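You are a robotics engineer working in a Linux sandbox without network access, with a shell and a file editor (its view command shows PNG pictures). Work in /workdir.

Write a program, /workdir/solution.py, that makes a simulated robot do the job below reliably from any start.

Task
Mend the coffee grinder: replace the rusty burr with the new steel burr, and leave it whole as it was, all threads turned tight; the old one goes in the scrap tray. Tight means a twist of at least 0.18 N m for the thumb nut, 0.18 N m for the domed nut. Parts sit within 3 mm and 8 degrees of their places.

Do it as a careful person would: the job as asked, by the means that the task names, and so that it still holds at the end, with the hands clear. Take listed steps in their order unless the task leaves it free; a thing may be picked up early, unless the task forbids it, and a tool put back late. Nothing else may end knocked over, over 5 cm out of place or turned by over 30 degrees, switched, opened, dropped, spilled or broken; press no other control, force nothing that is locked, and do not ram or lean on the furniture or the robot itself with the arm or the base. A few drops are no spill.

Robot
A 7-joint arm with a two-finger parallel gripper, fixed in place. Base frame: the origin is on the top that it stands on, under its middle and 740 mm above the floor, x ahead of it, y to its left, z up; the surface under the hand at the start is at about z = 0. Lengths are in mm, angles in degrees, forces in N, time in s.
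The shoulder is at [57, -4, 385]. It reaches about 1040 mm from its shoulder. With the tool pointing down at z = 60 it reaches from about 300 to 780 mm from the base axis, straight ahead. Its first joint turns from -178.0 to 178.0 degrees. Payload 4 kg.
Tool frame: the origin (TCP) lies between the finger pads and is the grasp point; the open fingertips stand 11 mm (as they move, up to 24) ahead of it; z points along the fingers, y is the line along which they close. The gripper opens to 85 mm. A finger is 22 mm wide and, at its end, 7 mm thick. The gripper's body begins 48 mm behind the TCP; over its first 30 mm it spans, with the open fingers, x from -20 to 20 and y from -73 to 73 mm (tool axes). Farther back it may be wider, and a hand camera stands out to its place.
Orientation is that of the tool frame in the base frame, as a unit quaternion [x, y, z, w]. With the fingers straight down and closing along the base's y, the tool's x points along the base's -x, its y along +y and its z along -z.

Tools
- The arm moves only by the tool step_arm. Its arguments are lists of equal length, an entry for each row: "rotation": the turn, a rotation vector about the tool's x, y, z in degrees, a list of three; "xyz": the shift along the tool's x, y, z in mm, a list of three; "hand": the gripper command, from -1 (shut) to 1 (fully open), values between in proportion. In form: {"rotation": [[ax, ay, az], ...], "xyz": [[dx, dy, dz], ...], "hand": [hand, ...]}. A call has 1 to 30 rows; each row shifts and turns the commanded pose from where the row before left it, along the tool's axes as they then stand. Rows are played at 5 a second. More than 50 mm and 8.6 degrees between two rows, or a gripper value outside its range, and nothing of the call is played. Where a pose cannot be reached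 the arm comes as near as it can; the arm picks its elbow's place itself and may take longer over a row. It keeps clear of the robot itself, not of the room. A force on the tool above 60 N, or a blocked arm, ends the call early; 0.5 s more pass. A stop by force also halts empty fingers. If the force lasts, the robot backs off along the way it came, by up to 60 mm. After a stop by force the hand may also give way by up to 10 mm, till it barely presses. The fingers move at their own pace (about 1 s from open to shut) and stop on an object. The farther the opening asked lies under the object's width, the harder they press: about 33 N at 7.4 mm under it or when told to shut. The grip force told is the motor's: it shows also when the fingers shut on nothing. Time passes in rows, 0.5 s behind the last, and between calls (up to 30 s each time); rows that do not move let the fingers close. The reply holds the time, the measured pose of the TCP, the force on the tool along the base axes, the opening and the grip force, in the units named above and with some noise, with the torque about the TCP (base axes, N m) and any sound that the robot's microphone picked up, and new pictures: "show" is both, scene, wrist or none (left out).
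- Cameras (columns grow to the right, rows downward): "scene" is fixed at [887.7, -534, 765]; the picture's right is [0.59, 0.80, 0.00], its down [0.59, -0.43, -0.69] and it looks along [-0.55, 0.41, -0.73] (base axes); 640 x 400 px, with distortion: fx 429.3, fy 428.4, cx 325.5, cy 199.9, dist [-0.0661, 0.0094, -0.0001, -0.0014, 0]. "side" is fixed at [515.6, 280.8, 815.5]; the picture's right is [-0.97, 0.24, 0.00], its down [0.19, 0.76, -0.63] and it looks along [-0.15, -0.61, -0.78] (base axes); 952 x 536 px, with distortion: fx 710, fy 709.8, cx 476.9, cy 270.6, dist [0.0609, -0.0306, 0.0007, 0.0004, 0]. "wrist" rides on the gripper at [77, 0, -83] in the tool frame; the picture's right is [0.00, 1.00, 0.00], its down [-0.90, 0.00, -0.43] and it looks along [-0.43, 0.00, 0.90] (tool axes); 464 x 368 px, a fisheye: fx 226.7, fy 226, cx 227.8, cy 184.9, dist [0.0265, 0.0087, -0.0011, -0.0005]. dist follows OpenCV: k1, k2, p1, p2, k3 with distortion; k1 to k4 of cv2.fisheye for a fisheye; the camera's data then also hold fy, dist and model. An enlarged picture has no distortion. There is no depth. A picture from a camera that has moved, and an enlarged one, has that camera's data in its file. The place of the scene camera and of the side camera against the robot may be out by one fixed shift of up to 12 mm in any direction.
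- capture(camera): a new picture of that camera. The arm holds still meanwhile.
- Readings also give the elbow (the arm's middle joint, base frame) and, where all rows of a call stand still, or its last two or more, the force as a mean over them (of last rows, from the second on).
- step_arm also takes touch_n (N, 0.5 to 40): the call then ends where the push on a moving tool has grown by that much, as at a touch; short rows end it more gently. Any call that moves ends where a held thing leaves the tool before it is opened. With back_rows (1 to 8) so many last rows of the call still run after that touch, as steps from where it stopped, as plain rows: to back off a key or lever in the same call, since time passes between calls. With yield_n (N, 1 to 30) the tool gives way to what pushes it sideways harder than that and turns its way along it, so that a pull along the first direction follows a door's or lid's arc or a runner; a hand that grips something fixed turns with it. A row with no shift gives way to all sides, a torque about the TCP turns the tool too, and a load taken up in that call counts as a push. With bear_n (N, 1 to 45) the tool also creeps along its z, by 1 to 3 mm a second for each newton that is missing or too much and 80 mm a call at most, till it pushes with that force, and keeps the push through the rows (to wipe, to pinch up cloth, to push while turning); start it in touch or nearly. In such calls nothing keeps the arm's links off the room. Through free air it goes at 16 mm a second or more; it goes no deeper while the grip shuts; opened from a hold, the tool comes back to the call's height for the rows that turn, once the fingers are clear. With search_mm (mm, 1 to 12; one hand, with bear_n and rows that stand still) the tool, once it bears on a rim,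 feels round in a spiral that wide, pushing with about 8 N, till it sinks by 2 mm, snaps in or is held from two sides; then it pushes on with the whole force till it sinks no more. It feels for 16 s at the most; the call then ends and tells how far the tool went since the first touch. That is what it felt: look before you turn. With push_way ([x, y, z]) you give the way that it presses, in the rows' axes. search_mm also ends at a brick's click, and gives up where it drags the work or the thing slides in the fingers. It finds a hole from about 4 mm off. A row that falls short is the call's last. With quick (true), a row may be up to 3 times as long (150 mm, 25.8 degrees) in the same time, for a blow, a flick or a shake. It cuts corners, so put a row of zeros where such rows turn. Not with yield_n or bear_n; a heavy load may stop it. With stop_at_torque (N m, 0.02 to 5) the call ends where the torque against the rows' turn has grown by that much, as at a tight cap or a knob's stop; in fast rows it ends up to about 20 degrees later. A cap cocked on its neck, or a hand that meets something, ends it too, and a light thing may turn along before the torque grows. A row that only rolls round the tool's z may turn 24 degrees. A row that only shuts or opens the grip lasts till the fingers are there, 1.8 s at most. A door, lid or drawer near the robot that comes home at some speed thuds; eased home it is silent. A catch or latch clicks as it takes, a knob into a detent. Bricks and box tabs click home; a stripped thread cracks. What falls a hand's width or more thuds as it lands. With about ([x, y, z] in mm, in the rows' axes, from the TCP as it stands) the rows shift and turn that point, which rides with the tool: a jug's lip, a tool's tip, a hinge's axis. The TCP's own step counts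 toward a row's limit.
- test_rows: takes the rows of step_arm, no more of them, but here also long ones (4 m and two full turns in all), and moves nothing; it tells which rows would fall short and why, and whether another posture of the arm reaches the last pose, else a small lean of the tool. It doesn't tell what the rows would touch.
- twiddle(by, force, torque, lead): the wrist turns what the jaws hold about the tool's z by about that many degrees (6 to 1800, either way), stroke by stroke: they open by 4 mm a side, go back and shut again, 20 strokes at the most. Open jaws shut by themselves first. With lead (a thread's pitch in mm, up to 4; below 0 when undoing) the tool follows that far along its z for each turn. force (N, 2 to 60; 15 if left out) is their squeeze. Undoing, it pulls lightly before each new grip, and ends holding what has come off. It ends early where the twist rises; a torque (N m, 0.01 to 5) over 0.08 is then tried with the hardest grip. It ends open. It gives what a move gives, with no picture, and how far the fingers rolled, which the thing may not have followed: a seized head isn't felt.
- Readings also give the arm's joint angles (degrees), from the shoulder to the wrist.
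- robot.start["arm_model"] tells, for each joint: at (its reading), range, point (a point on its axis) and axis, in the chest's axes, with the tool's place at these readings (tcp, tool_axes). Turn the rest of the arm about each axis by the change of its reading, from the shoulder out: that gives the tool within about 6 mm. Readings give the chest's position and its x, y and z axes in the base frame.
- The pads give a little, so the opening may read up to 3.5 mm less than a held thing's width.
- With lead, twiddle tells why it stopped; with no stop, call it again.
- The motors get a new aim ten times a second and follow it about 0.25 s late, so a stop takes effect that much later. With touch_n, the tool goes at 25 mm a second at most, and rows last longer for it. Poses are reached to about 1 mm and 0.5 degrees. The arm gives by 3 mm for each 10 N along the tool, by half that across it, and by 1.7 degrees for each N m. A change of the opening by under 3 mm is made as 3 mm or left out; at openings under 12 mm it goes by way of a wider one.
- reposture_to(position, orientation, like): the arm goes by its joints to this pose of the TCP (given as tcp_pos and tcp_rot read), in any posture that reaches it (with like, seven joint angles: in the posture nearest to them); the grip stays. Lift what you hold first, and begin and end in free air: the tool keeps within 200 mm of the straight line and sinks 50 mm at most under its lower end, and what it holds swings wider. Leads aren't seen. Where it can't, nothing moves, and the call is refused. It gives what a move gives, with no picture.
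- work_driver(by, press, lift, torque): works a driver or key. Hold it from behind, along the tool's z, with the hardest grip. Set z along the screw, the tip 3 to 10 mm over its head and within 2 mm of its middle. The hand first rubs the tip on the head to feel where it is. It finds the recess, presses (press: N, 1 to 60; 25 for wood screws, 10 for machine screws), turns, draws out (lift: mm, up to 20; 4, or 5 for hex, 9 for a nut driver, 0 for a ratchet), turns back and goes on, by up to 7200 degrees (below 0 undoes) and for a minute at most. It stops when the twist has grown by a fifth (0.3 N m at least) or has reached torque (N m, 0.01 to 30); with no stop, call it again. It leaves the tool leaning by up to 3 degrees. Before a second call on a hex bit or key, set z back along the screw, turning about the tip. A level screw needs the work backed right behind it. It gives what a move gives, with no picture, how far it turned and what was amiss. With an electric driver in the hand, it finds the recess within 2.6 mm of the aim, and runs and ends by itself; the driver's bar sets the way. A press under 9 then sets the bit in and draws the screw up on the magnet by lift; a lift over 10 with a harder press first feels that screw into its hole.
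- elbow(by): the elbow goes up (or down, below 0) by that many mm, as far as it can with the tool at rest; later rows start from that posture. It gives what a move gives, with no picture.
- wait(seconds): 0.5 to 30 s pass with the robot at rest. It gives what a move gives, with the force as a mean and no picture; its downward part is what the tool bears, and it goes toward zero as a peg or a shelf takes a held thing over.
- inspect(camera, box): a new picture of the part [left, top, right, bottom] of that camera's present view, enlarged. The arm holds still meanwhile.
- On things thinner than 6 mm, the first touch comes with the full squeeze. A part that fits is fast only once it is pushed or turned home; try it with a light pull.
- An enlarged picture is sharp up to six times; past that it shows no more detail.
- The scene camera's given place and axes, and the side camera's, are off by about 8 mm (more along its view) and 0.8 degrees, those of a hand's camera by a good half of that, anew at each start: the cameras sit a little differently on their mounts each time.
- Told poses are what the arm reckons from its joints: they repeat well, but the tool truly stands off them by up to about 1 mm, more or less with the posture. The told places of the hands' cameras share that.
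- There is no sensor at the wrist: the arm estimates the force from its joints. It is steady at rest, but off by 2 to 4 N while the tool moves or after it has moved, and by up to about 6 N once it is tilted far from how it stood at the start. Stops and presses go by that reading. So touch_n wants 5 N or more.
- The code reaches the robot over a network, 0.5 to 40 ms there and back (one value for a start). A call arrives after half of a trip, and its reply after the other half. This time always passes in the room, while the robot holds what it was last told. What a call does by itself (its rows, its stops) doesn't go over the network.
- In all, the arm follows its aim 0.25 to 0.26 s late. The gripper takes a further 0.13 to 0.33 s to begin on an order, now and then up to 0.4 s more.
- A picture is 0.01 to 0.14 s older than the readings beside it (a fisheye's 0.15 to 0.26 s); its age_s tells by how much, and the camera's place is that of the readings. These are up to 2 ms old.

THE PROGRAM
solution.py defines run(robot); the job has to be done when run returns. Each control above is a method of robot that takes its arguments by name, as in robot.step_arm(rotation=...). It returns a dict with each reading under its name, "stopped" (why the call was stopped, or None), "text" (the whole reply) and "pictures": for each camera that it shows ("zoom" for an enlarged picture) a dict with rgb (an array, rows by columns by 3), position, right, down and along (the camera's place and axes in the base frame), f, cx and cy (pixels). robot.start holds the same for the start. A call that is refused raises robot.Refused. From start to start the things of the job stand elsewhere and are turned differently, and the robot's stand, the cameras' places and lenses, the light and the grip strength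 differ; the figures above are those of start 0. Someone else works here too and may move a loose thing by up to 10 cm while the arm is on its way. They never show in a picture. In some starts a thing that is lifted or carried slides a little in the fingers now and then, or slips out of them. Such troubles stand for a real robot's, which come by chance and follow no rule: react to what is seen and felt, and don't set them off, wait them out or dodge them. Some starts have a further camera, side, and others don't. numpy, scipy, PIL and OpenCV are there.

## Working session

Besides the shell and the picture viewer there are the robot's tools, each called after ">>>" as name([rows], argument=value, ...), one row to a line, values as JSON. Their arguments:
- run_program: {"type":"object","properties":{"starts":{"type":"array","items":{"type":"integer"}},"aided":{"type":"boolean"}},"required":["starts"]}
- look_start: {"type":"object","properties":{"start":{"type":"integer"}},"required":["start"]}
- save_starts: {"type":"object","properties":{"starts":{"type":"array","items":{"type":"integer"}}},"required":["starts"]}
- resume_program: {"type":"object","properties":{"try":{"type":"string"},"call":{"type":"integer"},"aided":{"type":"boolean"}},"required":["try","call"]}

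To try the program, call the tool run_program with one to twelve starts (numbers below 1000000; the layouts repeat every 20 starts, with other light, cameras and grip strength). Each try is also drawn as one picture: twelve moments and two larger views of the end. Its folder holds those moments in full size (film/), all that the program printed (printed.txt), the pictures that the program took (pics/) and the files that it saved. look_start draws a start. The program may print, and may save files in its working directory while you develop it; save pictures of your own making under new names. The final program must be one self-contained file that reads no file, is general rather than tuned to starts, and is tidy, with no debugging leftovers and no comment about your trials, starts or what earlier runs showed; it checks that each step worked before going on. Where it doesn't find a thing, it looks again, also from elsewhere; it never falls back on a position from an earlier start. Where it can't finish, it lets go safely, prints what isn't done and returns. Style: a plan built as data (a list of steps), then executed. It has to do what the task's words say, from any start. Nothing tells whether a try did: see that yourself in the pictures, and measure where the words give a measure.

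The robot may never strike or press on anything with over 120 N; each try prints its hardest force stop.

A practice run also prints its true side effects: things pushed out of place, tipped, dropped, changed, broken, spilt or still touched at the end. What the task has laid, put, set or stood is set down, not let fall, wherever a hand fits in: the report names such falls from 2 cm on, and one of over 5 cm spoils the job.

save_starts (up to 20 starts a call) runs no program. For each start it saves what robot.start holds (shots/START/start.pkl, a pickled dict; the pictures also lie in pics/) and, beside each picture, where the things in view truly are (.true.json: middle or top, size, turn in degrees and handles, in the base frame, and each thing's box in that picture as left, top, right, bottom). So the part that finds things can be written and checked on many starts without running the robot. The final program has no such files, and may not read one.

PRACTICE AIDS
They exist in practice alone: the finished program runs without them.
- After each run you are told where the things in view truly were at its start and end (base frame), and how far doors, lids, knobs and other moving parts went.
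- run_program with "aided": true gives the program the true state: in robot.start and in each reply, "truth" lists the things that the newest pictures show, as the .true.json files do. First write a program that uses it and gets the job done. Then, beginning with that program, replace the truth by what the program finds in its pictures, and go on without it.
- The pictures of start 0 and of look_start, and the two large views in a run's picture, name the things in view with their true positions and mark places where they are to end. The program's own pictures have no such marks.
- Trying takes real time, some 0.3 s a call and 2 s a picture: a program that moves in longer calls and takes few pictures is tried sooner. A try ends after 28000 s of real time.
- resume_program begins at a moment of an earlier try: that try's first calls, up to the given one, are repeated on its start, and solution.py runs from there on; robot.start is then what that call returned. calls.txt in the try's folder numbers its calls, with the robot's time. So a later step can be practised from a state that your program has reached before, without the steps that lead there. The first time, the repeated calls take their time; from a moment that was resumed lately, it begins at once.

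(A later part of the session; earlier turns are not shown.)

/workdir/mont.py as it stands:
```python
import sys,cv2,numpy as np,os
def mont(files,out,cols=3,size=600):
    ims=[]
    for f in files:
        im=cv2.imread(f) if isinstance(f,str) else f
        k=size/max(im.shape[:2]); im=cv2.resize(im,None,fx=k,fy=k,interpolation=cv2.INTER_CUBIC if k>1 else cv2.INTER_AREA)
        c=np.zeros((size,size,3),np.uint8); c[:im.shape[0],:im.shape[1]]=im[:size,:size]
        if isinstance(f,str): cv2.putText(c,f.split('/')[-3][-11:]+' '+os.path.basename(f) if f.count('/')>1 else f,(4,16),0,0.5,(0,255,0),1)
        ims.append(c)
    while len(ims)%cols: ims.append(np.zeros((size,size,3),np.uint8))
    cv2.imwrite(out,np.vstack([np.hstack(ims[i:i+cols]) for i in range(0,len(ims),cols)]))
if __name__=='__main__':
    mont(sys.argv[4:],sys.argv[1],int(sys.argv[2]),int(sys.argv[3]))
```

>>> resume_program(try="runs/003_start0", call=53, aided=true)

```text
start 0: the program ran to its end; ended at 318 s after 21 calls; force stops 0; side effects: mend mill was pushed out of place; picture: runs/004_start0/film.png
truly, at the start (base frame, mm): new steel burr middle [359.0, -217.0, 30.0], turned 147.0 degrees; bridge bar middle [480.0, -195.0, 119.0], turned 0.0 degrees; grinder crank middle [480.0, -232.0, 150.0], turned 0.0 degrees; thumb nut middle [418.0, -195.0, 132.0], turned 0.0 degrees; thumb nut middle [542.0, -195.0, 132.0], turned 0.0 degrees; domed nut middle [480.0, -195.0, 160.0], turned 0.0 degrees; rusty burr middle [480.0, -195.0, 90.0], turned 0.0 degrees; mend scrap top [652.0, -175.0, 13.0], turned -4.0 degrees; blue coffee grinder middle [480.0, -195.0, 85.0], turned 0.0 degrees; grey project board middle [480.0, -215.0, 5.0], turned 0.0 degrees
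truly, at the end (base frame, mm): new steel burr middle [361.0, -219.0, 30.0], turned 147.0 degrees; bridge bar middle [524.0, -235.0, 119.0], turned 18.0 degrees; grinder crank middle [536.0, -271.0, 150.0], turned 18.0 degrees; thumb nut middle [465.0, -255.0, 132.0], turned 18.0 degrees; thumb nut middle [583.0, -216.0, 132.0], turned 18.0 degrees; domed nut middle [360.0, -121.0, 19.0], turned -145.0 degrees; rusty burr middle [523.0, -236.0, 90.0], turned 18.0 degrees; mend scrap top [654.0, -177.0, 13.0], turned -4.0 degrees; grey project board middle [483.0, -217.0, 5.0], turned 0.0 degrees; blue coffee grinder middle [524.0, -235.0, 85.0], turned 18.0 degrees; scrap tray middle [654.0, -177.0, 21.0], turned -4.0 degrees
on': [0.0, -0.2, 385.0], 'chest axes': [[1.0, 0.0, 0.0], [0.0, 1.0, 0.0], [0.0, 0.0, 1.0]], 'fingers rolled': -170.0, 'strokes': 2}
   T domed nut [480.0, -195.0, 171.0] 180.0 2 [161.0, 182.0]
go [ 479.8 -194.7  215.6] step_arm {} t=304.1 p=[479.2, -194.5, 216.1] e=[1.03, -0.57, -0.01] F=[0.1, 2.2, -0.2] T=[-0.21, 0.01, -0.07] o=24.8 g=32.7 q3,7=-60.2,165.6 []
go [ 479.8 -194.7  215.6] step_arm {} t=306.3 p=[478.5, -194.3, 215.3] e=[0.27, -0.68, 33.82] F=[-0.5, 1.6, 1.4] T=[-0.25, -0.05, -0.09] o=24.8 g=32.4 q3,7=-118.0,175.2 ['out of reach, approached as far as the arm can: row 5 (row 5: joint 6, 7 at its end (1 is at the shoulder); short by 1.0 mm and 4.0 degrees)']
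go [ 479.8 -194.7  215.6] step_arm {} t=307.0 p=[478.6, -193.4, 215.4] e=[0.38, -0.72, 34.3] F=[0.1, 1.8, 0.4] T=[-0.21, -0.07, 0.04] o=24.8 g=32.9 q3,7=-118.0,175.5 ['out of reach, approached as far as the arm can: row 1 (row 1: joint 6, 7 at its end (1 is at the shoulder); short by 1.0 mm and 7.0 degrees)']
go [ 540. -325.  210.] step_arm {} t=308.4 p=[354.9, -119.2, 209.8] e=[0.27, -0.68, 34.33] F=[0.2, 0.2, -1.1] T=[0.09, 0.01, 0.02] o=24.8 g=33.1 q3,7=-109.6,154.4 []
go [ 540. -325.   45.] step_arm {} t=309.7 p=[356.0, -117.2, 44.9] e=[0.38, -0.72, 34.3] F=[1.6, 1.4, -1.0] T=[-0.17, 0.15, 0.06] o=24.8 g=32.5 q3,7=-89.4,154.1 []
go [ 540. -325.   20.] step_arm {'touch_n': 6} t=311.4 p=[356.6, -117.6, 38.7] e=[0.34, -0.83, 34.3] F=[0.4, 1.2, 1.2] T=[-0.15, 0.16, 0.1] o=24.8 g=33.1 q3,7=-88.4,154.5 ["stopped in row 6: the force on the tool changed by as much as was asked; the commanded pose now lies on the row's line, as far along as the tool got"]
go [ 356.6 -117.6   38.7] step_arm {} t=313.3 p=[356.6, -117.6, 38.7] e=[0.34, -0.83, 34.3] F=[0.5, 0.9, 0.9] T=[-0.12, 0.15, 0.09] o=44.9 g=0.0 q3,7=-88.4,154.5 []
go [ 540. -325.  230.] step_arm {} t=315.2 p=[432.9, -205.2, 119.8] e=[0.24, -0.79, 33.82] F=[-0.7, 1.2, 2.6] T=[-0.25, -0.08, 0.09] o=44.9 g=0.1 q3,7=-106.8,175.3 ['out of reach, approached as far as the arm can: row 4 (row 4: joint 7 at its end (1 is at the shoulder); short by 27.0 mm and 0.0 degrees)']
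   T domed nut [360.0, -121.0, 19.0] -145.0 0 [9.0, 29.0]
go [ 403. -195.  200.] step_arm {} t=317.1 p=[296.3, -74.1, 89.5] e=[0.34, -0.46, 33.83] F=[0.5, 1.0, 0.5] T=[-0.08, 0.01, -0.07] o=44.9 g=0.1 q3,7=-94.0,135.4 []
go [ 480. -195.  200.] step_arm {} t=318.4 p=[373.4, -74.9, 89.2] e=[0.34, -0.46, 33.72] F=[-1.4, 1.9, 0.7] T=[-0.24, -0.16, -0.06] o=44.9 g=0.0 q3,7=-94.0,144.8 []
```

```bash
cd /workdir; cut -c1-700 runs/004_start0/printed.txt | head -8; cat runs/004_start0/calls.txt | tail -22; python3 mont.py v/a.png 2 600 $(ls runs/004_start0/pics/*_zoom.png | tail -4 | head -2); ls runs/004_start0/pics/*.png | tail
```

```text
twiddle {'by': -1800, 'force': 30, 'lead': -1.0} t=211.2 p=[479.5, -193.9, 181.3] e=[-0.06, -0.69, 9.76] F=[2.3, 0.6, 0.0] T=[-0.07, 0.25, 0.03] o=37.9 g=0.0 q3,7=-58.0,171.1 ['fingers rolled: -730.0', 'strokes: 5']
{'stopped': None, 'time_s': 211.2, 'tcp_pos': [479.5, -193.9, 181.3], 'tcp_rot': [-0.085, 0.996, 0.0, 0.006], 'contact_force': [2.3, 0.6, 0.0], 'mean force': [2.36, 0.64, 0.03], 'torque': [-0.07, 0.25, 0.03], 'opening': 37.9, 'gripper_force': 0.0, 'joint angles': [-59.2, 51.7, -58.0, 100.3, 51.3, 58.0, 171.1], 'elbow': [220.1, -284.9, 649.8], 'chest position': [0.0, -0.2, 385.0], 'chest axes': [[1.0, 0.0, 0.0], [0.0, 1.0, 0.0], [0.0, 0.0, 1.0]], 'fingers rolled': -730.0, 'strokes': 5}
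   T domed nut [480.0, -195.0, 164.0] 9.0 0 [154.0, 174.0]
twiddle {'by': -1800, 'force': 30, 'lead': -1.0} t=282.8 p=[479.5, -194.2, 184.7] e=[0.75, -0.64, 10.09] F=[-0.2, 1.0, 0.4] T=[-0.13, -0.08, 0.02] o=37.9 g=0.0 q3,7=-62.0,170.6 ['fingers rolled: -720.0', 'strokes: 5']
{'stopped': None, 'time_s': 282.8, 'tcp_pos': [479.5, -194.2, 184.7], 'tcp_rot': [-0.088, 0.996, 0.007, 0.005], 'contact_force': [-0.2, 1.0, 0.4], 'mean force': [-0.25, 0.96, 0.51], 'torque': [-0.13, -0.08, 0.02], 'opening': 37.9, 'gripper_force': 0.0, 'joint angles': [-61.0, 53.8, -62.0, 99.6, 53.1, 61.0, 170.6], 'elbow': [214.9, -298.0, 637.9], 'chest position': [0.0, -0.2, 385.0], 'chest axes': [[1.0, 0.0, 0.0], [0.0, 1.0, 0.0], [0.0, 0.0, 1.0]], 'fingers rolled': -720.0, 'strokes': 5}
   T domed nut [480.0, -195.0, 166.0] 10.0 0 [156.0, 176.0]
twiddle {'by': -1800, 'force': 30, 'lead': -1.0} t=302.5 p=[479.8, -194.7, 190.6] e=[1.03, -0.57, -0.01] F=[1.5, 0.2, -0.6] T=[-0.06, 0.13, -0.07] o=24.8 g=33.2 q3,7=-58.2,163.9 ['fingers rolled: -170.0', 'strokes: 2', 'stopped: it has come off its thread and is still held']
{'stopped': 'it has come off its thread and is still held', 'time_s': 302.5, 'tcp_pos': [479.8, -194.7, 190.6], 'tcp_rot': [0.0, 1.0, 0.009, 0.005], 'contact_force': [1.5, 0.2, -0.6], 'torque': [-0.06, 0.13, -0.07], 'opening': 24.8, 'gripper_force': 33.2, 'joint angles': [-59.7, 50.9, -58.2, 99.3, 48.8, 58.8, 163.9], 'elbow': [216.1, -283.0, 655.2], 'chest position': [0.0, -0.2, 385.0], 'chest axes': [[1.0, 0.0, 0.0], [0.0, 1.0, 0.0], [0.0, 0.0, 1.0]], 'fingers rolled': -170.0, 'strokes': 2}
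53 139.4 s capture
54 211.2 s twiddle
55 211.2 s capture
56 282.8 s twiddle
57 282.8 s capture
58 302.5 s twiddle
59 302.5 s capture
60 302.6 s inspect
61 304.1 s step_arm
62 304.1 s inspect
63 306.3 s step_arm
64 307.0 s step_arm
65 308.4 s step_arm
66 309.7 s step_arm
67 311.4 s step_arm
68 313.3 s step_arm
69 315.2 s step_arm
70 315.2 s capture
71 317.1 s step_arm
72 317.1 s inspect
73 318.4 s step_arm
74 318.5 s inspect
runs/004_start0/pics/067_side.png
runs/004_start0/pics/070_side.png
runs/004_start0/pics/073_side.png
runs/004_start0/pics/076_side.png
runs/004_start0/pics/077_zoom.png
runs/004_start0/pics/079_zoom.png
runs/004_start0/pics/087_side.png
runs/004_start0/pics/089_zoom.png
runs/004_start0/pics/092_zoom.png
```

View /workdir/v/a.png

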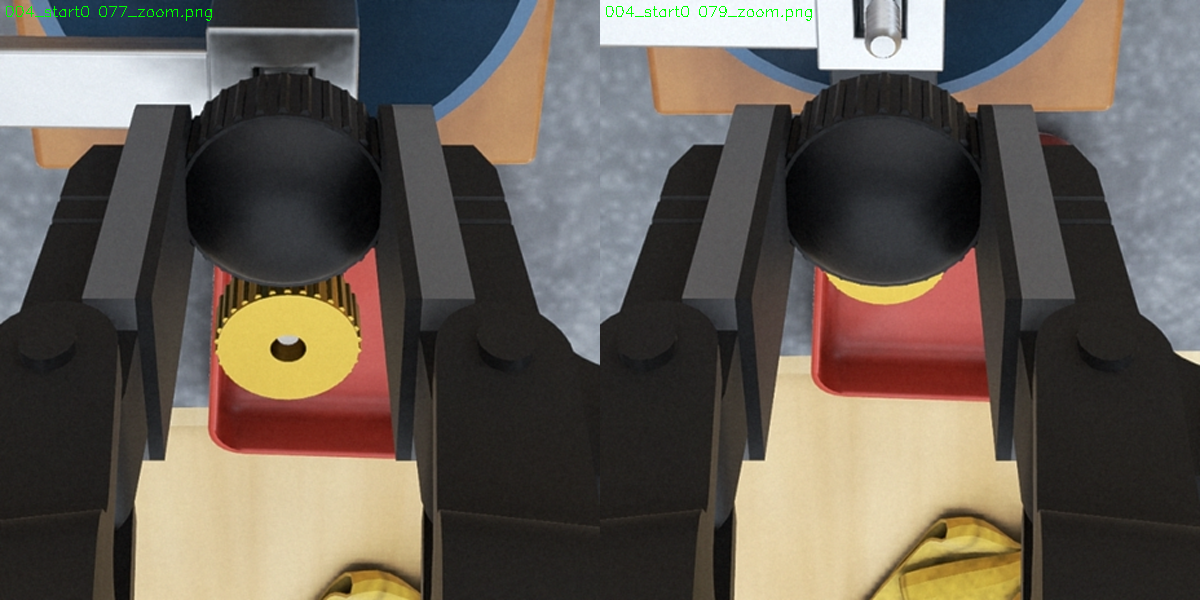

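```bash
cd /workdir; cat > dev/lib.py <<'E'
import numpy as np
from scipy.spatial.transform import Rotation as Rot
R0=Rot.from_quat([0,1,0,0])
def wrap(a): return (a+180)%360-180
def orient(yaw,lean=(0,0)):
    return Rot.from_rotvec([lean[0],lean[1],0],degrees=True)*Rot.from_euler('z',yaw,degrees=True)*R0
def split(R):
    z=-R.apply([0,0,1]); ax=np.cross([0,0,1],z); n=np.linalg.norm(ax)
    lean=ax/max(n,1e-9)*np.degrees(np.arctan2(n,z[2]))
    x=(Rot.from_rotvec(lean,degrees=True).inv()*R*R0.inv()).apply([1,0,0])
    return np.degrees(np.arctan2(x[1],x[0])),lean[:2]
def az(p): return np.degrees(np.arctan2(p[1],p[0]-57))
def H(mm): return float(np.clip(mm/85*2-1,-1,1))
def brief(r):
    y,l=split(Rot.from_quat(r['tcp_rot']))
    extra=[l[:110] for l in r['text'].split('\n') if l.split(':')[0] not in ("joints allow a turn about the tool's z of",'mean force','time_s','tcp_pos','tcp_rot','contact_force','torque','opening','gripper_force','joint angles','elbow','chest position','chest axes')]
    return f"t={r['time_s']} p={r['tcp_pos']} y={y:.1f} l={l.round(1).tolist()} F={r['contact_force']} T={r['torque']} o={r['opening']} g={r['gripper_force']} q3,7={r['joint angles'][2]},{r['joint angles'][6]} {extra or ''}".replace(', ',',')
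class Arm:
    def __init__(s, robot):
        s.robot=robot; s.r=robot.start; s.quiet=False
        if 'tcp_pos' not in s.r: s.r=robot.wait(seconds=0.5)
        s.hand=H(s.r['opening']) if s.r['gripper_force']<3 else -1
    @property
    def p(s): return np.array(s.r['tcp_pos'],float)
    @property
    def R(s): return Rot.from_quat(s.r['tcp_rot'])
    @property
    def yaw(s):
        y=split(s.R)[0]; mid=az(s.p)+180+s.r['joint angles'][6]
        return mid+wrap(y-mid)
    def call(s,name,**kw):
        r=getattr(s.robot,name)(**kw)
        if 'tcp_pos' in r:
            s.r=r
            if not s.quiet: print(name[:4],{k:v for k,v in kw.items() if k not in('rotation','xyz','hand')} or '',brief(r))
        return r
    def rows(s,xyz,rot=None,**kw):
        rot=rot or [[0,0,0]]*len(xyz)
        return s.call('step_arm',rotation=rot,xyz=xyz,hand=[s.hand]*len(xyz),**kw)
    def go(s,p=None,yaw=None,lean=(0,0),hand=None,step=45,still=0,**kw):
        p0,y0,l0=s.p,s.yaw,split(s.R)[1]
        p=p0 if p is None else np.array(p,float)
        mid=az(p)+180
        yaw=y0 if yaw is None else mid+wrap(yaw-mid)
        if hand is not None: s.hand=hand
        lean=np.array(lean,float)
        n=int(max(1,np.ceil(np.linalg.norm(p-p0)/step),np.ceil(np.hypot(yaw-y0,np.linalg.norm(lean-l0))/8)))
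        Rs=[orient(y0+(yaw-y0)*i/n,l0+(lean-l0)*i/n) for i in range(n+1)]
        xyz=[Rs[i].inv().apply((p-p0)/n).tolist() for i in range(n)]+[[0,0,0]]*still
        rot=[(Rs[i].inv()*Rs[i+1]).as_rotvec(degrees=True).tolist() for i in range(n)]+[[0,0,0]]*still
        for i in range(0,len(rot),30):
            r=s.rows(xyz[i:i+30],rot[i:i+30],**kw)
            if r['stopped']: break
        if 'out of reach' in r['text']: raise RuntimeError('reach')
        return r
    def fine(s,p,yaw=None,lean=(0,0),tol=0.3,**kw):
        if yaw is None: yaw=s.yaw
        q=s.quiet; s.quiet=True; errs=[]
        for i in range(5):
            s.go(p,yaw,lean,still=1,**kw)
            e=np.linalg.norm((s.p-p)*[1,1,0.5]); errs.append(round(float(e),2))
            if e<tol: break
        s.quiet=q
        if not q: print('fine',errs,brief(s.r))
    def up(s,dz,**kw): return s.rows([[0,0,-dz/np.ceil(abs(dz)/kw.get('step',20))]]*int(np.ceil(abs(dz)/kw.pop('step',20))),**kw)
    def grip(s,mm=None):
        s.hand=-1 if mm is None else H(mm)
        return s.rows([[0,0,0]]*2)
    def roll(s,deg,dz=0,step=24,**kw):
        n=int(np.ceil(abs(deg)/step))
        return s.rows([[0,0,-dz/n]]*n,[[0,0,-deg/n]]*n,**kw)
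    def zoom(s,half=60,c=(228,235)):
        return s.robot.inspect(camera='wrist',box=[c[0]-half,c[1]-half,c[0]+half,c[1]+half])
    def truth(s,*names):
        r=s.robot.capture(camera='scene')
        for t in r['truth']:
            if any(n in t['name'] for n in names): print('   T',t['name'],t.get('centre'),t.get('yaw'),t.get('tilt'),t.get('foot_top_z'))
        return r['truth']
E
cat > dev/e2.py <<'E'
def run(robot):
    a=Arm(robot)
    G=np.array([480,-195,0.])
    def W(x,y,z): return G+[x,y,z]
    def park(x,y,z,yaw=None,o=45):
        a.go(W(x,y,a.p[2]),yaw)
        a.go(W(x,y,z+8))
        a.go(W(x,y,z-10),step=2,touch_n=6)
        a.grip(o)
        a.go(W(x,y,220))
    def look(x,y,z,yaw=180,half=40):
        a.go(W(x-77,y,z+40),yaw,still=2); a.zoom(half,(228,84))
        a.go(W(x,y,z+40),yaw,still=2); a.zoom(half,(228,200))
    a.up(25)
    park(-60,-130,36,180)
    look(0,0,161)
    # crank
    a.grip(45)
    a.fine(W(0,0,190),90)
    a.fine(W(0,0,152),90)
    a.zoom(80)
    a.grip()
    a.up(10,step=2); a.up(35,step=5)
    a.zoom(110)
    a.truth('crank','blue')
    park(40,-140,36,180)
    a.truth('crank','blue')
    look(0,0,161)
    # thumb nut
    a.grip(38)
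    a.fine(W(62,0,190),50)
    a.fine(W(62,0,150.5),50)
    a.zoom()
    for k in range(12):
        a.grip()
        a.roll(240,0.67)
        z=a.p[2]
        a.up(2,step=1)
        a.rows([[0,0,0]]*2)
        if a.p[2]-z>1.2: break
        a.up(-2,step=1)
        a.grip(36)
        a.roll(-240)
        a.fine(W(62,0,150.5+0.67*(k+1)),50)
    a.truth('thumb','blue')
    a.up(25,step=5)
    a.zoom()
    park(-110,-130,34,180)
    look(62,0,140)
E
cat dev/lib.py dev/e2.py > solution.py
```

```text
(no output)
```

>>> resume_program(try="runs/004_start0", call=58, aided=true)

```text
start 0: the program ran to its end; ended at 539 s after 162 calls; force stops 0; side effects: none; picture: runs/005_start0/film.png
truly, at the start (base frame, mm): new steel burr middle [359.0, -217.0, 30.0], turned 147.0 degrees; bridge bar middle [480.0, -195.0, 119.0], turned 0.0 degrees; grinder crank middle [480.0, -232.0, 150.0], turned 0.0 degrees; thumb nut middle [418.0, -195.0, 132.0], turned 0.0 degrees; thumb nut middle [542.0, -195.0, 132.0], turned 0.0 degrees; domed nut middle [480.0, -195.0, 160.0], turned 0.0 degrees; rusty burr middle [480.0, -195.0, 90.0], turned 0.0 degrees; mend scrap top [652.0, -175.0, 13.0], turned -4.0 degrees; blue coffee grinder middle [480.0, -195.0, 85.0], turned 0.0 degrees; grey project board middle [480.0, -215.0, 5.0], turned 0.0 degrees
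truly, at the end (base frame, mm): new steel burr middle [359.0, -217.0, 30.0], turned 147.0 degrees; bridge bar middle [481.0, -196.0, 119.0], turned -1.0 degrees; grinder crank middle [562.0, -338.0, 26.0], turned 90.0 degrees; thumb nut middle [419.0, -195.0, 132.0], turned 0.0 degrees; thumb nut middle [371.0, -327.0, 17.0], turned 130.0 degrees; domed nut middle [419.0, -326.0, 19.0], turned 0.0 degrees; rusty burr middle [481.0, -196.0, 90.0], turned -1.0 degrees; mend scrap top [652.0, -175.0, 13.0], turned -4.0 degrees; blue coffee grinder middle [481.0, -196.0, 85.0], turned -1.0 degrees; grey project board middle [480.0, -215.0, 5.0], turned 0.0 degrees; scrap tray middle [652.0, -175.0, 21.0], turned -4.0 degrees; yellow t-shirt middle [930.0, -113.0, 22.0], its own corners (two of the hem, then the upper outer ends) [[953.0, -164.0, 3.0], [924.0, -109.0, 2.0], [992.0, -81.0, 1.0], [815.0, -157.0, 1.0]], the middle of its top edge [895.0, -68.0, 2.0], 22% lying open
4.8 g=32.9 q3,7=-57.1,92.2 
step  t=506.9 p=[542.4,-195.3,159.1] y=-69.6 l=[0.0,-0.2] F=[0.5,1.0,0.8] T=[-0.16,-0.03,0.09] o=24.8 g=32.5 q3,7=-57.1,92.2 
step  t=507.9 p=[542.5,-195.5,157.8] y=-69.6 l=[0.0,-0.2] F=[0.4,0.8,1.4] T=[-0.03,0.02,0.01] o=24.8 g=32.4 q3,7=-57.0,92.1 
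step  t=509.2 p=[542.5,-195.5,157.8] y=-69.6 l=[0.0,-0.2] F=[0.4,0.8,1.8] T=[-0.03,0.01,0.01] o=36.0 g=0.1 q3,7=-57.0,92.1 
step  t=513.0 p=[543.0,-195.3,158.1] y=50.1 l=[0.1,-0.2] F=[0.8,1.0,0.3] T=[-0.1,0.02,-0.06] o=36.0 g=0.0 q3,7=58.6,-67.0 
fine [0.94, 0.51, 0.43, 0.96, 1.22] t=517.6 p=[543.2,-195.1,156.9] y=49.9 l=[-0.2,0.1] F=[1.7,0.2,0.1] T=[0.03,0.22,-0.03] o=36.0 g=0.2 q3,7=58.6,-67.6 
step  t=519.1 p=[543.1,-195.1,156.8] y=49.9 l=[-0.2,0.1] F=[1.7,0.2,0.2] T=[0.03,0.23,-0.04] o=25.9 g=33.1 q3,7=58.6,-67.6 
step  t=522.7 p=[542.4,-196.0,158.0] y=-70.0 l=[-0.5,-0.2] F=[1.5,0.8,0.2] T=[-0.06,0.16,-0.05] o=25.9 g=32.7 q3,7=-59.4,90.1 
step  t=523.6 p=[542.7,-195.6,160.3] y=-70.2 l=[-0.3,-0.2] F=[1.3,0.4,-0.3] T=[0.05,0.15,-0.05] o=25.9 g=32.6 q3,7=-59.4,90.2 
step  t=524.5 p=[542.7,-195.6,160.0] y=-70.2 l=[-0.3,-0.2] F=[1.3,0.4,-0.3] T=[0.05,0.14,-0.05] o=25.9 g=32.9 q3,7=-59.4,90.1 
   T thumb nut [419.0, -195.0, 132.0] 0.0 0 [125.0, 140.0]
   T thumb nut [543.0, -196.0, 142.0] -120.0 1 [134.0, 150.0]
   T blue coffee grinder [481.0, -196.0, 85.0] -1.0 0 [9.0, 161.0]
step  t=526.0 p=[542.4,-194.8,185.0] y=-70.2 l=[-0.3,-0.2] F=[-1.0,1.3,0.9] T=[-0.09,-0.2,0.0] o=25.9 g=32.5 q3,7=-60.7,91.5 
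step  t=529.4 p=[370.0,-325.9,185.2] y=-179.9 l=[0.1,0.1] F=[0.6,-0.2,-0.7] T=[0.12,0.03,0.05] o=25.9 g=32.6 q3,7=-38.5,16.6 
step  t=530.7 p=[371.0,-324.7,41.7] y=-179.8 l=[0.1,0.1] F=[1.0,-1.6,0.8] T=[0.29,-0.06,0.08] o=25.9 g=32.5 q3,7=-26.1,5.8 
step {'touch_n': 6} t=532.5 p=[370.0,-325.4,34.7] y=-179.8 l=[0.1,0.2] F=[1.3,0.9,1.0] T=[-0.02,0.13,0.09] o=25.9 g=32.6 q3,7=-25.4,5.6 ['stopped in row 7: the force on the tool changed by as much as was asked; the commanded pose now lies on the ro']
step  t=533.9 p=[369.9,-325.3,34.7] y=-179.8 l=[-0.2,-0.2] F=[0.5,1.0,0.4] T=[-0.1,0.06,-0.01] o=44.9 g=0.1 q3,7=-24.9,5.1 
step  t=535.5 p=[370.4,-324.9,220.0] y=-179.8 l=[-0.2,-0.0] F=[1.0,1.1,0.4] T=[-0.14,0.15,0.06] o=44.9 g=0.1 q3,7=-41.3,18.5 
step  t=537.2 p=[465.3,-194.5,180.2] y=-179.9 l=[0.5,0.2] F=[0.1,0.9,-0.3] T=[-0.14,-0.07,-0.06] o=44.9 g=0.0 q3,7=-37.6,-3.3 
step  t=538.6 p=[541.6,-195.7,180.1] y=179.7 l=[-0.1,0.0] F=[0.2,1.8,2.1] T=[-0.29,0.0,-0.01] o=44.9 g=0.1 q3,7=-36.6,-4.2
```

```bash
cd /workdir; cut -c1-250 runs/005_start0/printed.txt | head -75
```

```text
step  t=303.4 p=[479.3,-195.3,215.2] y=0.0 l=[1.1,-0.6] F=[0.1,0.2,-0.9] T=[-0.04,-0.02,-0.09] o=24.8 g=32.4 q3,7=-60.1,165.7 
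step  t=308.5 p=[421.0,-325.2,215.6] y=179.9 l=[-0.1,-0.1] F=[-0.4,-0.4,-0.7] T=[0.08,0.04,0.06] o=24.8 g=32.6 q3,7=-13.4,33.2 
step  t=309.9 p=[418.7,-324.3,43.4] y=180.0 l=[-0.1,-0.0] F=[1.1,0.3,0.4] T=[0.0,0.14,0.02] o=24.8 g=32.8 q3,7=-8.0,30.1 
step {'touch_n': 6} t=311.5 p=[418.9,-324.8,38.4] y=-179.9 l=[-0.1,-0.0] F=[1.1,1.5,1.3] T=[-0.11,0.16,0.09] o=24.8 g=33.1 q3,7=-7.8,30.1 ['stopped in row 6: the force on the tool changed by as much as was asked; the commanded pose now lies on the ro
step  t=313.1 p=[418.9,-324.8,38.3] y=-179.9 l=[-0.1,-0.0] F=[1.4,1.4,1.0] T=[-0.11,0.16,0.09] o=44.9 g=0.0 q3,7=-7.8,30.1 
step  t=314.7 p=[420.8,-325.6,220.6] y=-179.9 l=[-0.0,0.1] F=[0.1,0.4,-0.5] T=[-0.01,0.0,0.11] o=44.9 g=0.0 q3,7=-12.7,34.0 
step  t=316.2 p=[402.4,-194.8,200.7] y=-179.9 l=[0.2,-0.1] F=[1.2,1.3,0.2] T=[-0.17,0.11,-0.07] o=44.9 g=0.1 q3,7=-12.6,20.9 
step  t=317.6 p=[480.5,-195.4,200.5] y=-179.9 l=[0.2,0.0] F=[2.5,-0.4,-0.7] T=[0.05,0.26,0.03] o=44.9 g=0.0 q3,7=-11.8,17.1 
step  t=318.5 p=[480.4,-195.5,200.7] y=-179.9 l=[0.2,0.0] F=[2.5,-0.4,-0.6] T=[0.06,0.25,0.01] o=44.9 g=0.0 q3,7=-11.8,17.1 
fine [0.41, 0.4, 0.51, 0.61, 0.29] t=325.3 p=[480.2,-195.2,189.9] y=90.0 l=[-0.4,-0.1] F=[2.0,-0.7,0.6] T=[0.2,0.26,0.02] o=44.9 g=0.0 q3,7=12.8,-55.8 
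fine [0.39, 0.51, 0.43, 0.4, 1.06] t=329.9 p=[479.2,-195.6,152.7] y=90.0 l=[0.2,-0.1] F=[1.0,0.2,-1.0] T=[0.05,0.2,0.07] o=44.9 g=0.0 q3,7=11.4,-54.0 
step  t=331.6 p=[479.3,-195.6,152.7] y=90.0 l=[0.2,-0.1] F=[1.3,0.0,-1.0] T=[0.11,0.17,0.07] o=22.1 g=32.7 q3,7=11.4,-54.0 
step  t=333.1 p=[479.2,-195.4,161.8] y=90.0 l=[0.2,-0.1] F=[0.8,0.4,-0.6] T=[0.03,-0.04,0.01] o=22.1 g=32.5 q3,7=11.7,-54.2 
step  t=335.0 p=[479.6,-195.5,198.0] y=90.0 l=[0.2,-0.1] F=[-1.6,0.4,0.9] T=[0.01,-0.29,-0.07] o=22.1 g=32.5 q3,7=12.8,-55.1 
   T grinder crank [480.0, -232.0, 195.0] 0.0 2 [168.0, 222.0]
   T blue coffee grinder [480.0, -195.0, 85.0] 0.0 0 [9.0, 161.0]
step  t=338.0 p=[519.5,-335.1,197.2] y=179.9 l=[0.2,0.1] F=[1.1,1.1,-0.6] T=[-0.09,0.15,0.06] o=22.1 g=32.5 q3,7=-11.9,29.0 
step  t=339.4 p=[520.5,-335.6,43.8] y=179.8 l=[-0.1,-0.2] F=[-0.7,0.4,-0.6] T=[0.05,-0.19,-0.08] o=22.1 g=32.9 q3,7=-8.9,27.3 
step {'touch_n': 6} t=341.3 p=[520.5,-336.1,36.7] y=179.7 l=[-0.1,-0.1] F=[-1.0,1.0,0.9] T=[-0.12,-0.09,-0.06] o=22.1 g=33.0 q3,7=-8.8,27.4 ['stopped in row 7: the force on the tool changed by as much as was asked; the commanded pose now lies on the 
step  t=342.8 p=[520.5,-336.0,36.7] y=179.7 l=[-0.1,-0.1] F=[-0.6,1.0,0.6] T=[-0.12,-0.11,-0.07] o=45.1 g=0.1 q3,7=-8.8,27.4 
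step  t=344.4 p=[519.6,-333.8,220.3] y=179.7 l=[-0.1,-0.2] F=[2.1,-0.9,2.3] T=[0.27,0.25,-0.05] o=45.1 g=0.1 q3,7=-11.1,29.4 
   T grinder crank [562.0, -337.0, 26.0] 90.0 16 [-11.0, 64.0]
   T blue coffee grinder [480.0, -195.0, 85.0] 0.0 0 [9.0, 161.0]
step  t=346.3 p=[402.6,-196.0,201.9] y=-179.8 l=[0.2,0.3] F=[0.8,0.1,1.7] T=[0.09,0.02,0.03] o=45.1 g=0.0 q3,7=-11.6,21.5 
step  t=347.6 p=[480.9,-194.7,200.9] y=-179.8 l=[-0.2,0.5] F=[-0.2,1.2,1.8] T=[-0.1,-0.13,0.07] o=45.1 g=0.0 q3,7=-10.6,17.0 
step  t=348.9 p=[480.8,-194.8,200.9] y=-179.8 l=[-0.2,0.5] F=[-0.1,1.2,1.8] T=[-0.09,-0.12,0.08] o=37.9 g=0.1 q3,7=-10.6,17.0 
fine [0.65, 0.81, 0.45, 0.32, 0.49] t=356.7 p=[541.6,-194.8,190.4] y=50.2 l=[0.2,0.2] F=[1.0,1.3,0.1] T=[-0.14,0.16,0.03] o=37.9 g=0.1 q3,7=24.3,-91.0 
fine [0.73, 0.5, 0.3, 0.36, 0.95] t=361.3 p=[542.5,-194.2,150.7] y=49.8 l=[-0.4,0.1] F=[0.4,-0.1,0.7] T=[0.08,0.01,-0.05] o=37.9 g=0.2 q3,7=23.4,-90.3 
step  t=363.0 p=[541.4,-194.0,150.3] y=49.8 l=[-0.4,0.2] F=[-1.9,1.7,3.2] T=[0.11,0.0,-0.09] o=25.9 g=32.7 q3,7=23.3,-90.2 
step  t=367.0 p=[541.7,-193.7,150.8] y=-69.9 l=[-0.3,0.2] F=[-1.4,2.1,1.0] T=[0.11,0.29,-0.01] o=25.6 g=32.8 q3,7=-56.0,91.4 
step  t=367.9 p=[541.7,-193.8,150.8] y=-69.9 l=[-0.2,0.3] F=[-0.4,1.6,-2.8] T=[0.1,0.18,-0.01] o=25.6 g=32.8 q3,7=-56.0,91.5 
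step  t=368.8 p=[541.7,-193.8,150.8] y=-69.9 l=[-0.2,0.3] F=[-0.4,1.6,-3.0] T=[0.11,0.16,-0.01] o=25.6 g=32.9 q3,7=-56.0,91.5 
step  t=369.7 p=[541.7,-193.8,150.8] y=-69.9 l=[-0.2,0.3] F=[-1.4,1.8,1.1] T=[0.15,0.2,0.0] o=25.6 g=32.2 q3,7=-56.0,91.5 
step  t=371.1 p=[542.7,-194.4,151.7] y=-69.9 l=[-0.2,0.3] F=[0.8,1.1,-0.2] T=[-0.16,0.05,0.04] o=35.5 g=0.0 q3,7=-56.0,91.7 
step  t=375.5 p=[541.8,-195.3,152.2] y=50.1 l=[-0.5,0.2] F=[0.2,1.0,1.0] T=[-0.12,-0.02,0.09] o=35.5 g=0.1 q3,7=59.9,-66.5 
fine [0.61, 0.59, 0.64, 0.67, 0.38] t=380.8 p=[542.3,-195.2,151.4] y=50.1 l=[-0.1,-0.0] F=[0.6,0.4,0.1] T=[0.0,0.0,0.1] o=35.5 g=0.1 q3,7=59.5,-66.2 
step  t=382.3 p=[541.8,-194.5,151.0] y=50.1 l=[0.0,-0.0] F=[-2.2,2.6,0.4] T=[-0.04,-0.08,0.04] o=25.6 g=33.2 q3,7=59.5,-66.2 
step  t=386.0 p=[542.2,-194.4,151.4] y=-70.0 l=[-0.1,-0.1] F=[-3.0,4.0,-0.1] T=[-0.12,-0.02,-0.01] o=25.6 g=32.7 q3,7=-56.3,91.5 
step  t=386.9 p=[542.2,-194.4,151.4] y=-69.9 l=[-0.1,-0.1] F=[-3.0,3.1,-3.5] T=[-0.08,-0.15,0.04] o=25.6 g=33.1 q3,7=-56.3,91.6 
step  t=387.8 p=[542.2,-194.4,151.4] y=-69.9 l=[-0.1,-0.1] F=[-3.0,3.0,-3.5] T=[-0.06,-0.16,0.04] o=25.6 g=33.3 q3,7=-56.3,91.6 
step  t=388.7 p=[542.3,-194.4,151.4] y=-69.8 l=[-0.2,-0.0] F=[-4.2,3.4,0.0] T=[-0.04,-0.13,0.04] o=25.6 g=33.2 q3,7=-56.3,91.6 
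step  t=390.4 p=[542.3,-194.5,151.4] y=-69.6 l=[-0.2,-0.0] F=[0.4,1.4,1.5] T=[-0.2,0.04,0.05] o=36.4 g=0.1 q3,7=-56.2,91.9 
step  t=394.3 p=[542.5,-195.2,152.0] y=49.8 l=[-0.3,0.0] F=[0.3,0.7,0.5] T=[-0.02,0.0,0.04] o=36.4 g=0.0 q3,7=60.1,-66.3 
fine [0.51, 0.45, 0.23] t=397.1 p=[542.1,-195.2,151.7] y=50.2 l=[-0.3,0.0] F=[1.5,0.0,-0.7] T=[0.06,0.14,0.0] o=36.4 g=0.1 q3,7=59.9,-65.9 
step  t=398.6 p=[542.1,-195.2,151.6] y=50.2 l=[-0.3,0.0] F=[1.5,-0.1,-0.6] T=[0.06,0.13,0.01] o=24.8 g=32.7 q3,7=59.9,-66.0 
step  t=402.2 p=[542.3,-194.7,152.2] y=-69.8 l=[-0.2,-0.0] F=[-0.1,2.2,-0.9] T=[-0.05,-0.15,0.06] o=24.8 g=32.8 q3,7=-56.5,91.5 
step  t=403.1 p=[542.1,-194.7,152.7] y=-69.8 l=[-0.2,-0.0] F=[0.5,1.1,-5.1] T=[-0.06,-0.15,0.03] o=24.8 g=32.9 q3,7=-56.3,91.6 
step  t=404.0 p=[542.1,-194.7,152.7] y=-69.8 l=[-0.2,-0.0] F=[-0.4,0.7,-6.0] T=[-0.02,-0.13,0.03] o=24.8 g=33.6 q3,7=-56.4,91.6 
step  t=405.7 p=[542.3,-194.7,152.5] y=-69.9 l=[-0.1,-0.1] F=[0.3,0.3,-2.6] T=[0.02,-0.09,0.01] o=24.8 g=32.8 q3,7=-56.3,91.6 
step  t=408.0 p=[541.7,-195.0,152.8] y=-69.9 l=[-0.1,0.1] F=[1.7,1.4,1.8] T=[-0.18,0.17,0.0] o=36.0 g=0.0 q3,7=-56.3,91.7 
step  t=411.8 p=[542.4,-194.4,153.4] y=49.9 l=[-0.4,0.1] F=[-0.8,1.4,0.1] T=[-0.14,-0.24,0.15] o=36.0 g=0.1 q3,7=60.2,-66.5 
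fine [0.51, 0.46, 0.11] t=414.6 p=[542.0,-195.1,152.4] y=50.1 l=[-0.0,-0.3] F=[0.2,1.4,1.1] T=[-0.26,-0.11,0.11] o=36.0 g=0.1 q3,7=59.8,-65.9 
step  t=416.1 p=[542.0,-195.1,152.4] y=50.1 l=[0.1,-0.2] F=[0.2,1.5,1.4] T=[-0.24,-0.08,0.1] o=25.9 g=32.3 q3,7=59.8,-65.9 
step  t=419.7 p=[542.5,-195.3,152.9] y=-70.0 l=[-0.1,0.1] F=[2.7,3.8,-1.0] T=[-0.39,0.41,0.06] o=25.6 g=32.7 q3,7=-56.3,91.7 
step  t=420.6 p=[542.4,-195.3,153.0] y=-70.0 l=[-0.1,0.1] F=[4.1,3.0,-5.6] T=[-0.41,0.38,0.1] o=25.6 g=31.9 q3,7=-56.2,91.7 
step  t=421.5 p=[542.3,-195.3,153.1] y=-70.0 l=[-0.2,-0.0] F=[3.2,2.7,-6.7] T=[-0.4,0.38,0.08] o=25.6 g=33.0 q3,7=-56.2,91.7 
step  t=423.2 p=[542.5,-195.3,152.9] y=-70.0 l=[-0.2,-0.0] F=[3.6,2.6,-2.5] T=[-0.42,0.42,0.05] o=25.6 g=33.1 q3,7=-56.1,91.6 
step  t=425.3 p=[542.4,-195.5,153.5] y=-70.0 l=[-0.2,-0.0] F=[1.1,0.4,-0.6] T=[-0.07,0.02,0.03] o=35.5 g=0.1 q3,7=-56.1,91.7 
step  t=428.9 p=[543.1,-195.1,153.0] y=50.1 l=[-0.1,-0.2] F=[-1.2,2.4,0.7] T=[-0.34,-0.28,0.01] o=35.5 g=0.0 q3,7=59.9,-66.1 
fine [1.06, 0.44, 0.69, 0.7, 0.52] t=433.5 p=[541.7,-194.6,152.9] y=50.1 l=[0.1,0.3] F=[-0.1,-0.5,0.0] T=[0.13,-0.08,0.05] o=35.5 g=0.0 q3,7=59.6,-66.4 
step  t=435.0 p=[542.5,-195.4,153.0] y=50.2 l=[-0.2,-0.2] F=[2.5,-2.0,0.8] T=[0.06,-0.08,0.11] o=25.6 g=32.8 q3,7=59.6,-66.1 
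step  t=438.6 p=[542.5,-195.8,153.6] y=-70.0 l=[-0.1,-0.2] F=[2.2,0.8,1.6] T=[-0.2,-0.03,0.04] o=25.6 g=32.2 q3,7=-54.8,92.5 
step  t=439.6 p=[542.4,-195.8,153.6] y=-70.0 l=[-0.1,-0.1] F=[2.9,0.1,-2.1] T=[-0.2,-0.13,0.05] o=25.6 g=33.3 q3,7=-54.7,92.5 
step  t=440.5 p=[542.4,-195.8,153.6] y=-70.0 l=[-0.1,-0.1] F=[2.8,0.1,-2.1] T=[-0.19,-0.11,0.04] o=25.6 g=32.5 q3,7=-54.8,92.5 
step  t=441.4 p=[542.4,-195.8,153.6] y=-70.0 l=[-0.1,-0.1] F=[2.5,0.2,1.6] T=[-0.18,-0.1,0.04] o=25.6 g=33.0 q3,7=-54.7,92.5 
step  t=442.7 p=[541.5,-194.9,154.3] y=-70.0 l=[-0.1,-0.1] F=[0.5,0.7,0.8] T=[-0.19,0.03,0.07] o=36.4 g=0.1 q3,7=-54.7,92.5 
step  t=446.5 p=[541.6,-194.5,153.8] y=49.9 l=[0.0,-0.0] F=[0.3,2.6,-0.6] T=[-0.39,0.01,-0.07] o=36.4 g=0.0 q3,7=53.7,-69.7 
fine [0.58, 0.63, 0.63, 0.24] t=450.2 p=[541.8,-195.1,153.7] y=50.1 l=[-0.3,-0.2] F=[0.6,1.4,-0.2] T=[-0.18,-0.03,0.01] o=36.4 g=0.0 q3,7=53.6,-69.4 
step  t=451.7 p=[542.1,-195.2,153.9] y=49.9 l=[-0.3,-0.2] F=[1.6,0.1,0.0] T=[-0.14,-0.04,-0.06] o=24.8 g=33.1 q3,7=53.6,-69.5 
step  t=456.2 p=[542.2,-195.0,154.5] y=-70.2 l=[-0.3,-0.2] F=[1.0,2.0,-0.2] T=[-0.2,-0.01,-0.15] o=24.8 g=32.9 q3,7=-51.5,94.0 
step  t=457.1 p=[542.1,-195.0,154.6] y=-70.2 l=[-0.3,-0.2] F=[1.9,1.7,-5.0] T=[-0.2,-0.03,-0.16] o=24.8 g=33.0 q3,7=-51.5,94.0 
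step  t=458.0 p=[542.1,-195.0,154.6] y=-70.2 l=[-0.3,-0.2] F=[1.3,1.8,-5.6] T=[-0.2,-0.04,-0.18] o=24.8 g=32.9 q3,7=-51.5,94.0 
step  t=458.9 p=[542.2,-195.0,154.5] y=-70.2 l=[-0.3,-0.2] F=[1.2,1.9,-3.7] T=[-0.18,0.03,-0.19] o=24.8 g=33.0 q3,7=-51.5,94.0 
step  t=461.0 p=[542.0,-194.4,155.1] y=-70.2 l=[-0.3,-0.2] F=[2.1,-0.9,0.4] T=[0.06,0.29,0.02] o=36.0 g=0.1 q3,7=-51.5,94.0 
step  t=465.4 p=[541.4,-195.6,155.1] y=50.1 l=[-0.4,-0.2] F=[0.0,-0.1,1.3] T=[0.04,-0.02,0.07] o=36.0 g=0.1 q3,7=64.4,-63.9 
```

```bash
cd /workdir; grep -n "o=2[45]" runs/005_start0/printed.txt | tail -32 | head -22| cut -c1-125; python3 mont.py v/a.png 4 480 $(ls runs/005_start0/pics/*_zoom.png | tail -10); ls runs/005_start0/pics/*zoom.png | tail -10
```

```text
62:step  t=438.6 p=[542.5,-195.8,153.6] y=-70.0 l=[-0.1,-0.2] F=[2.2,0.8,1.6] T=[-0.2,-0.03,0.04] o=25.6 g=32.2 q3,7=-54.8,92
63:step  t=439.6 p=[542.4,-195.8,153.6] y=-70.0 l=[-0.1,-0.1] F=[2.9,0.1,-2.1] T=[-0.2,-0.13,0.05] o=25.6 g=33.3 q3,7=-54.7,9
64:step  t=440.5 p=[542.4,-195.8,153.6] y=-70.0 l=[-0.1,-0.1] F=[2.8,0.1,-2.1] T=[-0.19,-0.11,0.04] o=25.6 g=32.5 q3,7=-54.8,
65:step  t=441.4 p=[542.4,-195.8,153.6] y=-70.0 l=[-0.1,-0.1] F=[2.5,0.2,1.6] T=[-0.18,-0.1,0.04] o=25.6 g=33.0 q3,7=-54.7,92
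69:step  t=451.7 p=[542.1,-195.2,153.9] y=49.9 l=[-0.3,-0.2] F=[1.6,0.1,0.0] T=[-0.14,-0.04,-0.06] o=24.8 g=33.1 q3,7=53.6,-6
70:step  t=456.2 p=[542.2,-195.0,154.5] y=-70.2 l=[-0.3,-0.2] F=[1.0,2.0,-0.2] T=[-0.2,-0.01,-0.15] o=24.8 g=32.9 q3,7=-51.5,
71:step  t=457.1 p=[542.1,-195.0,154.6] y=-70.2 l=[-0.3,-0.2] F=[1.9,1.7,-5.0] T=[-0.2,-0.03,-0.16] o=24.8 g=33.0 q3,7=-51.5,
72:step  t=458.0 p=[542.1,-195.0,154.6] y=-70.2 l=[-0.3,-0.2] F=[1.3,1.8,-5.6] T=[-0.2,-0.04,-0.18] o=24.8 g=32.9 q3,7=-51.5,
73:step  t=458.9 p=[542.2,-195.0,154.5] y=-70.2 l=[-0.3,-0.2] F=[1.2,1.9,-3.7] T=[-0.18,0.03,-0.19] o=24.8 g=33.0 q3,7=-51.5,
77:step  t=472.0 p=[542.6,-195.3,155.1] y=50.1 l=[-0.2,0.2] F=[3.0,-1.2,1.5] T=[-0.01,0.01,-0.04] o=25.9 g=32.7 q3,7=64.2,-64
78:step  t=475.7 p=[542.5,-195.1,156.1] y=-69.8 l=[-0.4,-0.2] F=[3.8,-0.2,1.8] T=[-0.23,0.09,-0.05] o=25.9 g=32.4 q3,7=-51.9,
79:step  t=476.6 p=[542.5,-195.2,156.1] y=-69.8 l=[-0.3,-0.1] F=[4.7,-0.5,0.5] T=[-0.24,0.11,-0.02] o=25.9 g=33.2 q3,7=-51.9,
80:step  t=477.5 p=[542.5,-195.2,156.1] y=-69.8 l=[-0.2,-0.1] F=[4.6,-0.5,0.5] T=[-0.21,0.09,-0.04] o=25.9 g=32.4 q3,7=-52.0,
81:step  t=478.4 p=[542.5,-195.2,156.1] y=-69.8 l=[-0.2,-0.1] F=[4.1,-0.4,1.8] T=[-0.21,0.1,-0.05] o=25.9 g=33.0 q3,7=-51.9,9
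85:step  t=487.7 p=[542.3,-195.3,155.8] y=50.1 l=[0.5,0.2] F=[2.8,-0.1,-0.4] T=[-0.13,0.14,0.09] o=25.6 g=32.8 q3,7=62.7,-65.
86:step  t=491.3 p=[542.1,-195.1,156.9] y=-70.3 l=[0.3,0.1] F=[-0.5,1.6,-0.8] T=[-0.14,-0.11,0.07] o=25.6 g=32.7 q3,7=-55.3,9
87:step  t=492.2 p=[542.1,-195.1,156.9] y=-70.2 l=[0.3,0.1] F=[0.8,0.8,-5.8] T=[-0.09,-0.15,0.05] o=25.6 g=32.8 q3,7=-55.2,92
88:step  t=493.1 p=[542.1,-195.1,157.0] y=-70.2 l=[0.3,0.1] F=[0.3,0.6,-6.5] T=[-0.09,-0.15,0.07] o=25.6 g=32.9 q3,7=-55.2,92
89:step  t=494.0 p=[542.1,-195.1,156.9] y=-70.2 l=[0.3,0.1] F=[-1.1,0.8,-0.8] T=[-0.1,-0.12,0.06] o=25.6 g=32.9 q3,7=-55.1,92
93:step  t=501.4 p=[542.3,-195.5,156.4] y=50.0 l=[0.3,0.1] F=[-0.9,0.7,0.8] T=[-0.14,-0.09,-0.06] o=24.8 g=32.7 q3,7=51.9,-70
94:step  t=505.1 p=[542.4,-195.3,158.8] y=-69.5 l=[0.1,-0.1] F=[-0.5,2.0,2.1] T=[-0.24,-0.12,0.05] o=24.8 g=32.5 q3,7=-57.1,9
95:step  t=506.0 p=[542.4,-195.5,159.2] y=-69.6 l=[-0.1,-0.1] F=[0.5,0.9,0.8] T=[-0.16,-0.03,0.09] o=24.8 g=32.9 q3,7=-57.1,9
runs/005_start0/pics/085_zoom.png
runs/005_start0/pics/087_zoom.png
runs/005_start0/pics/100_zoom.png
runs/005_start0/pics/104_zoom.png
runs/005_start0/pics/113_zoom.png
runs/005_start0/pics/115_zoom.png
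runs/005_start0/pics/127_zoom.png
runs/005_start0/pics/238_zoom.png
runs/005_start0/pics/245_zoom.png
runs/005_start0/pics/247_zoom.png
```

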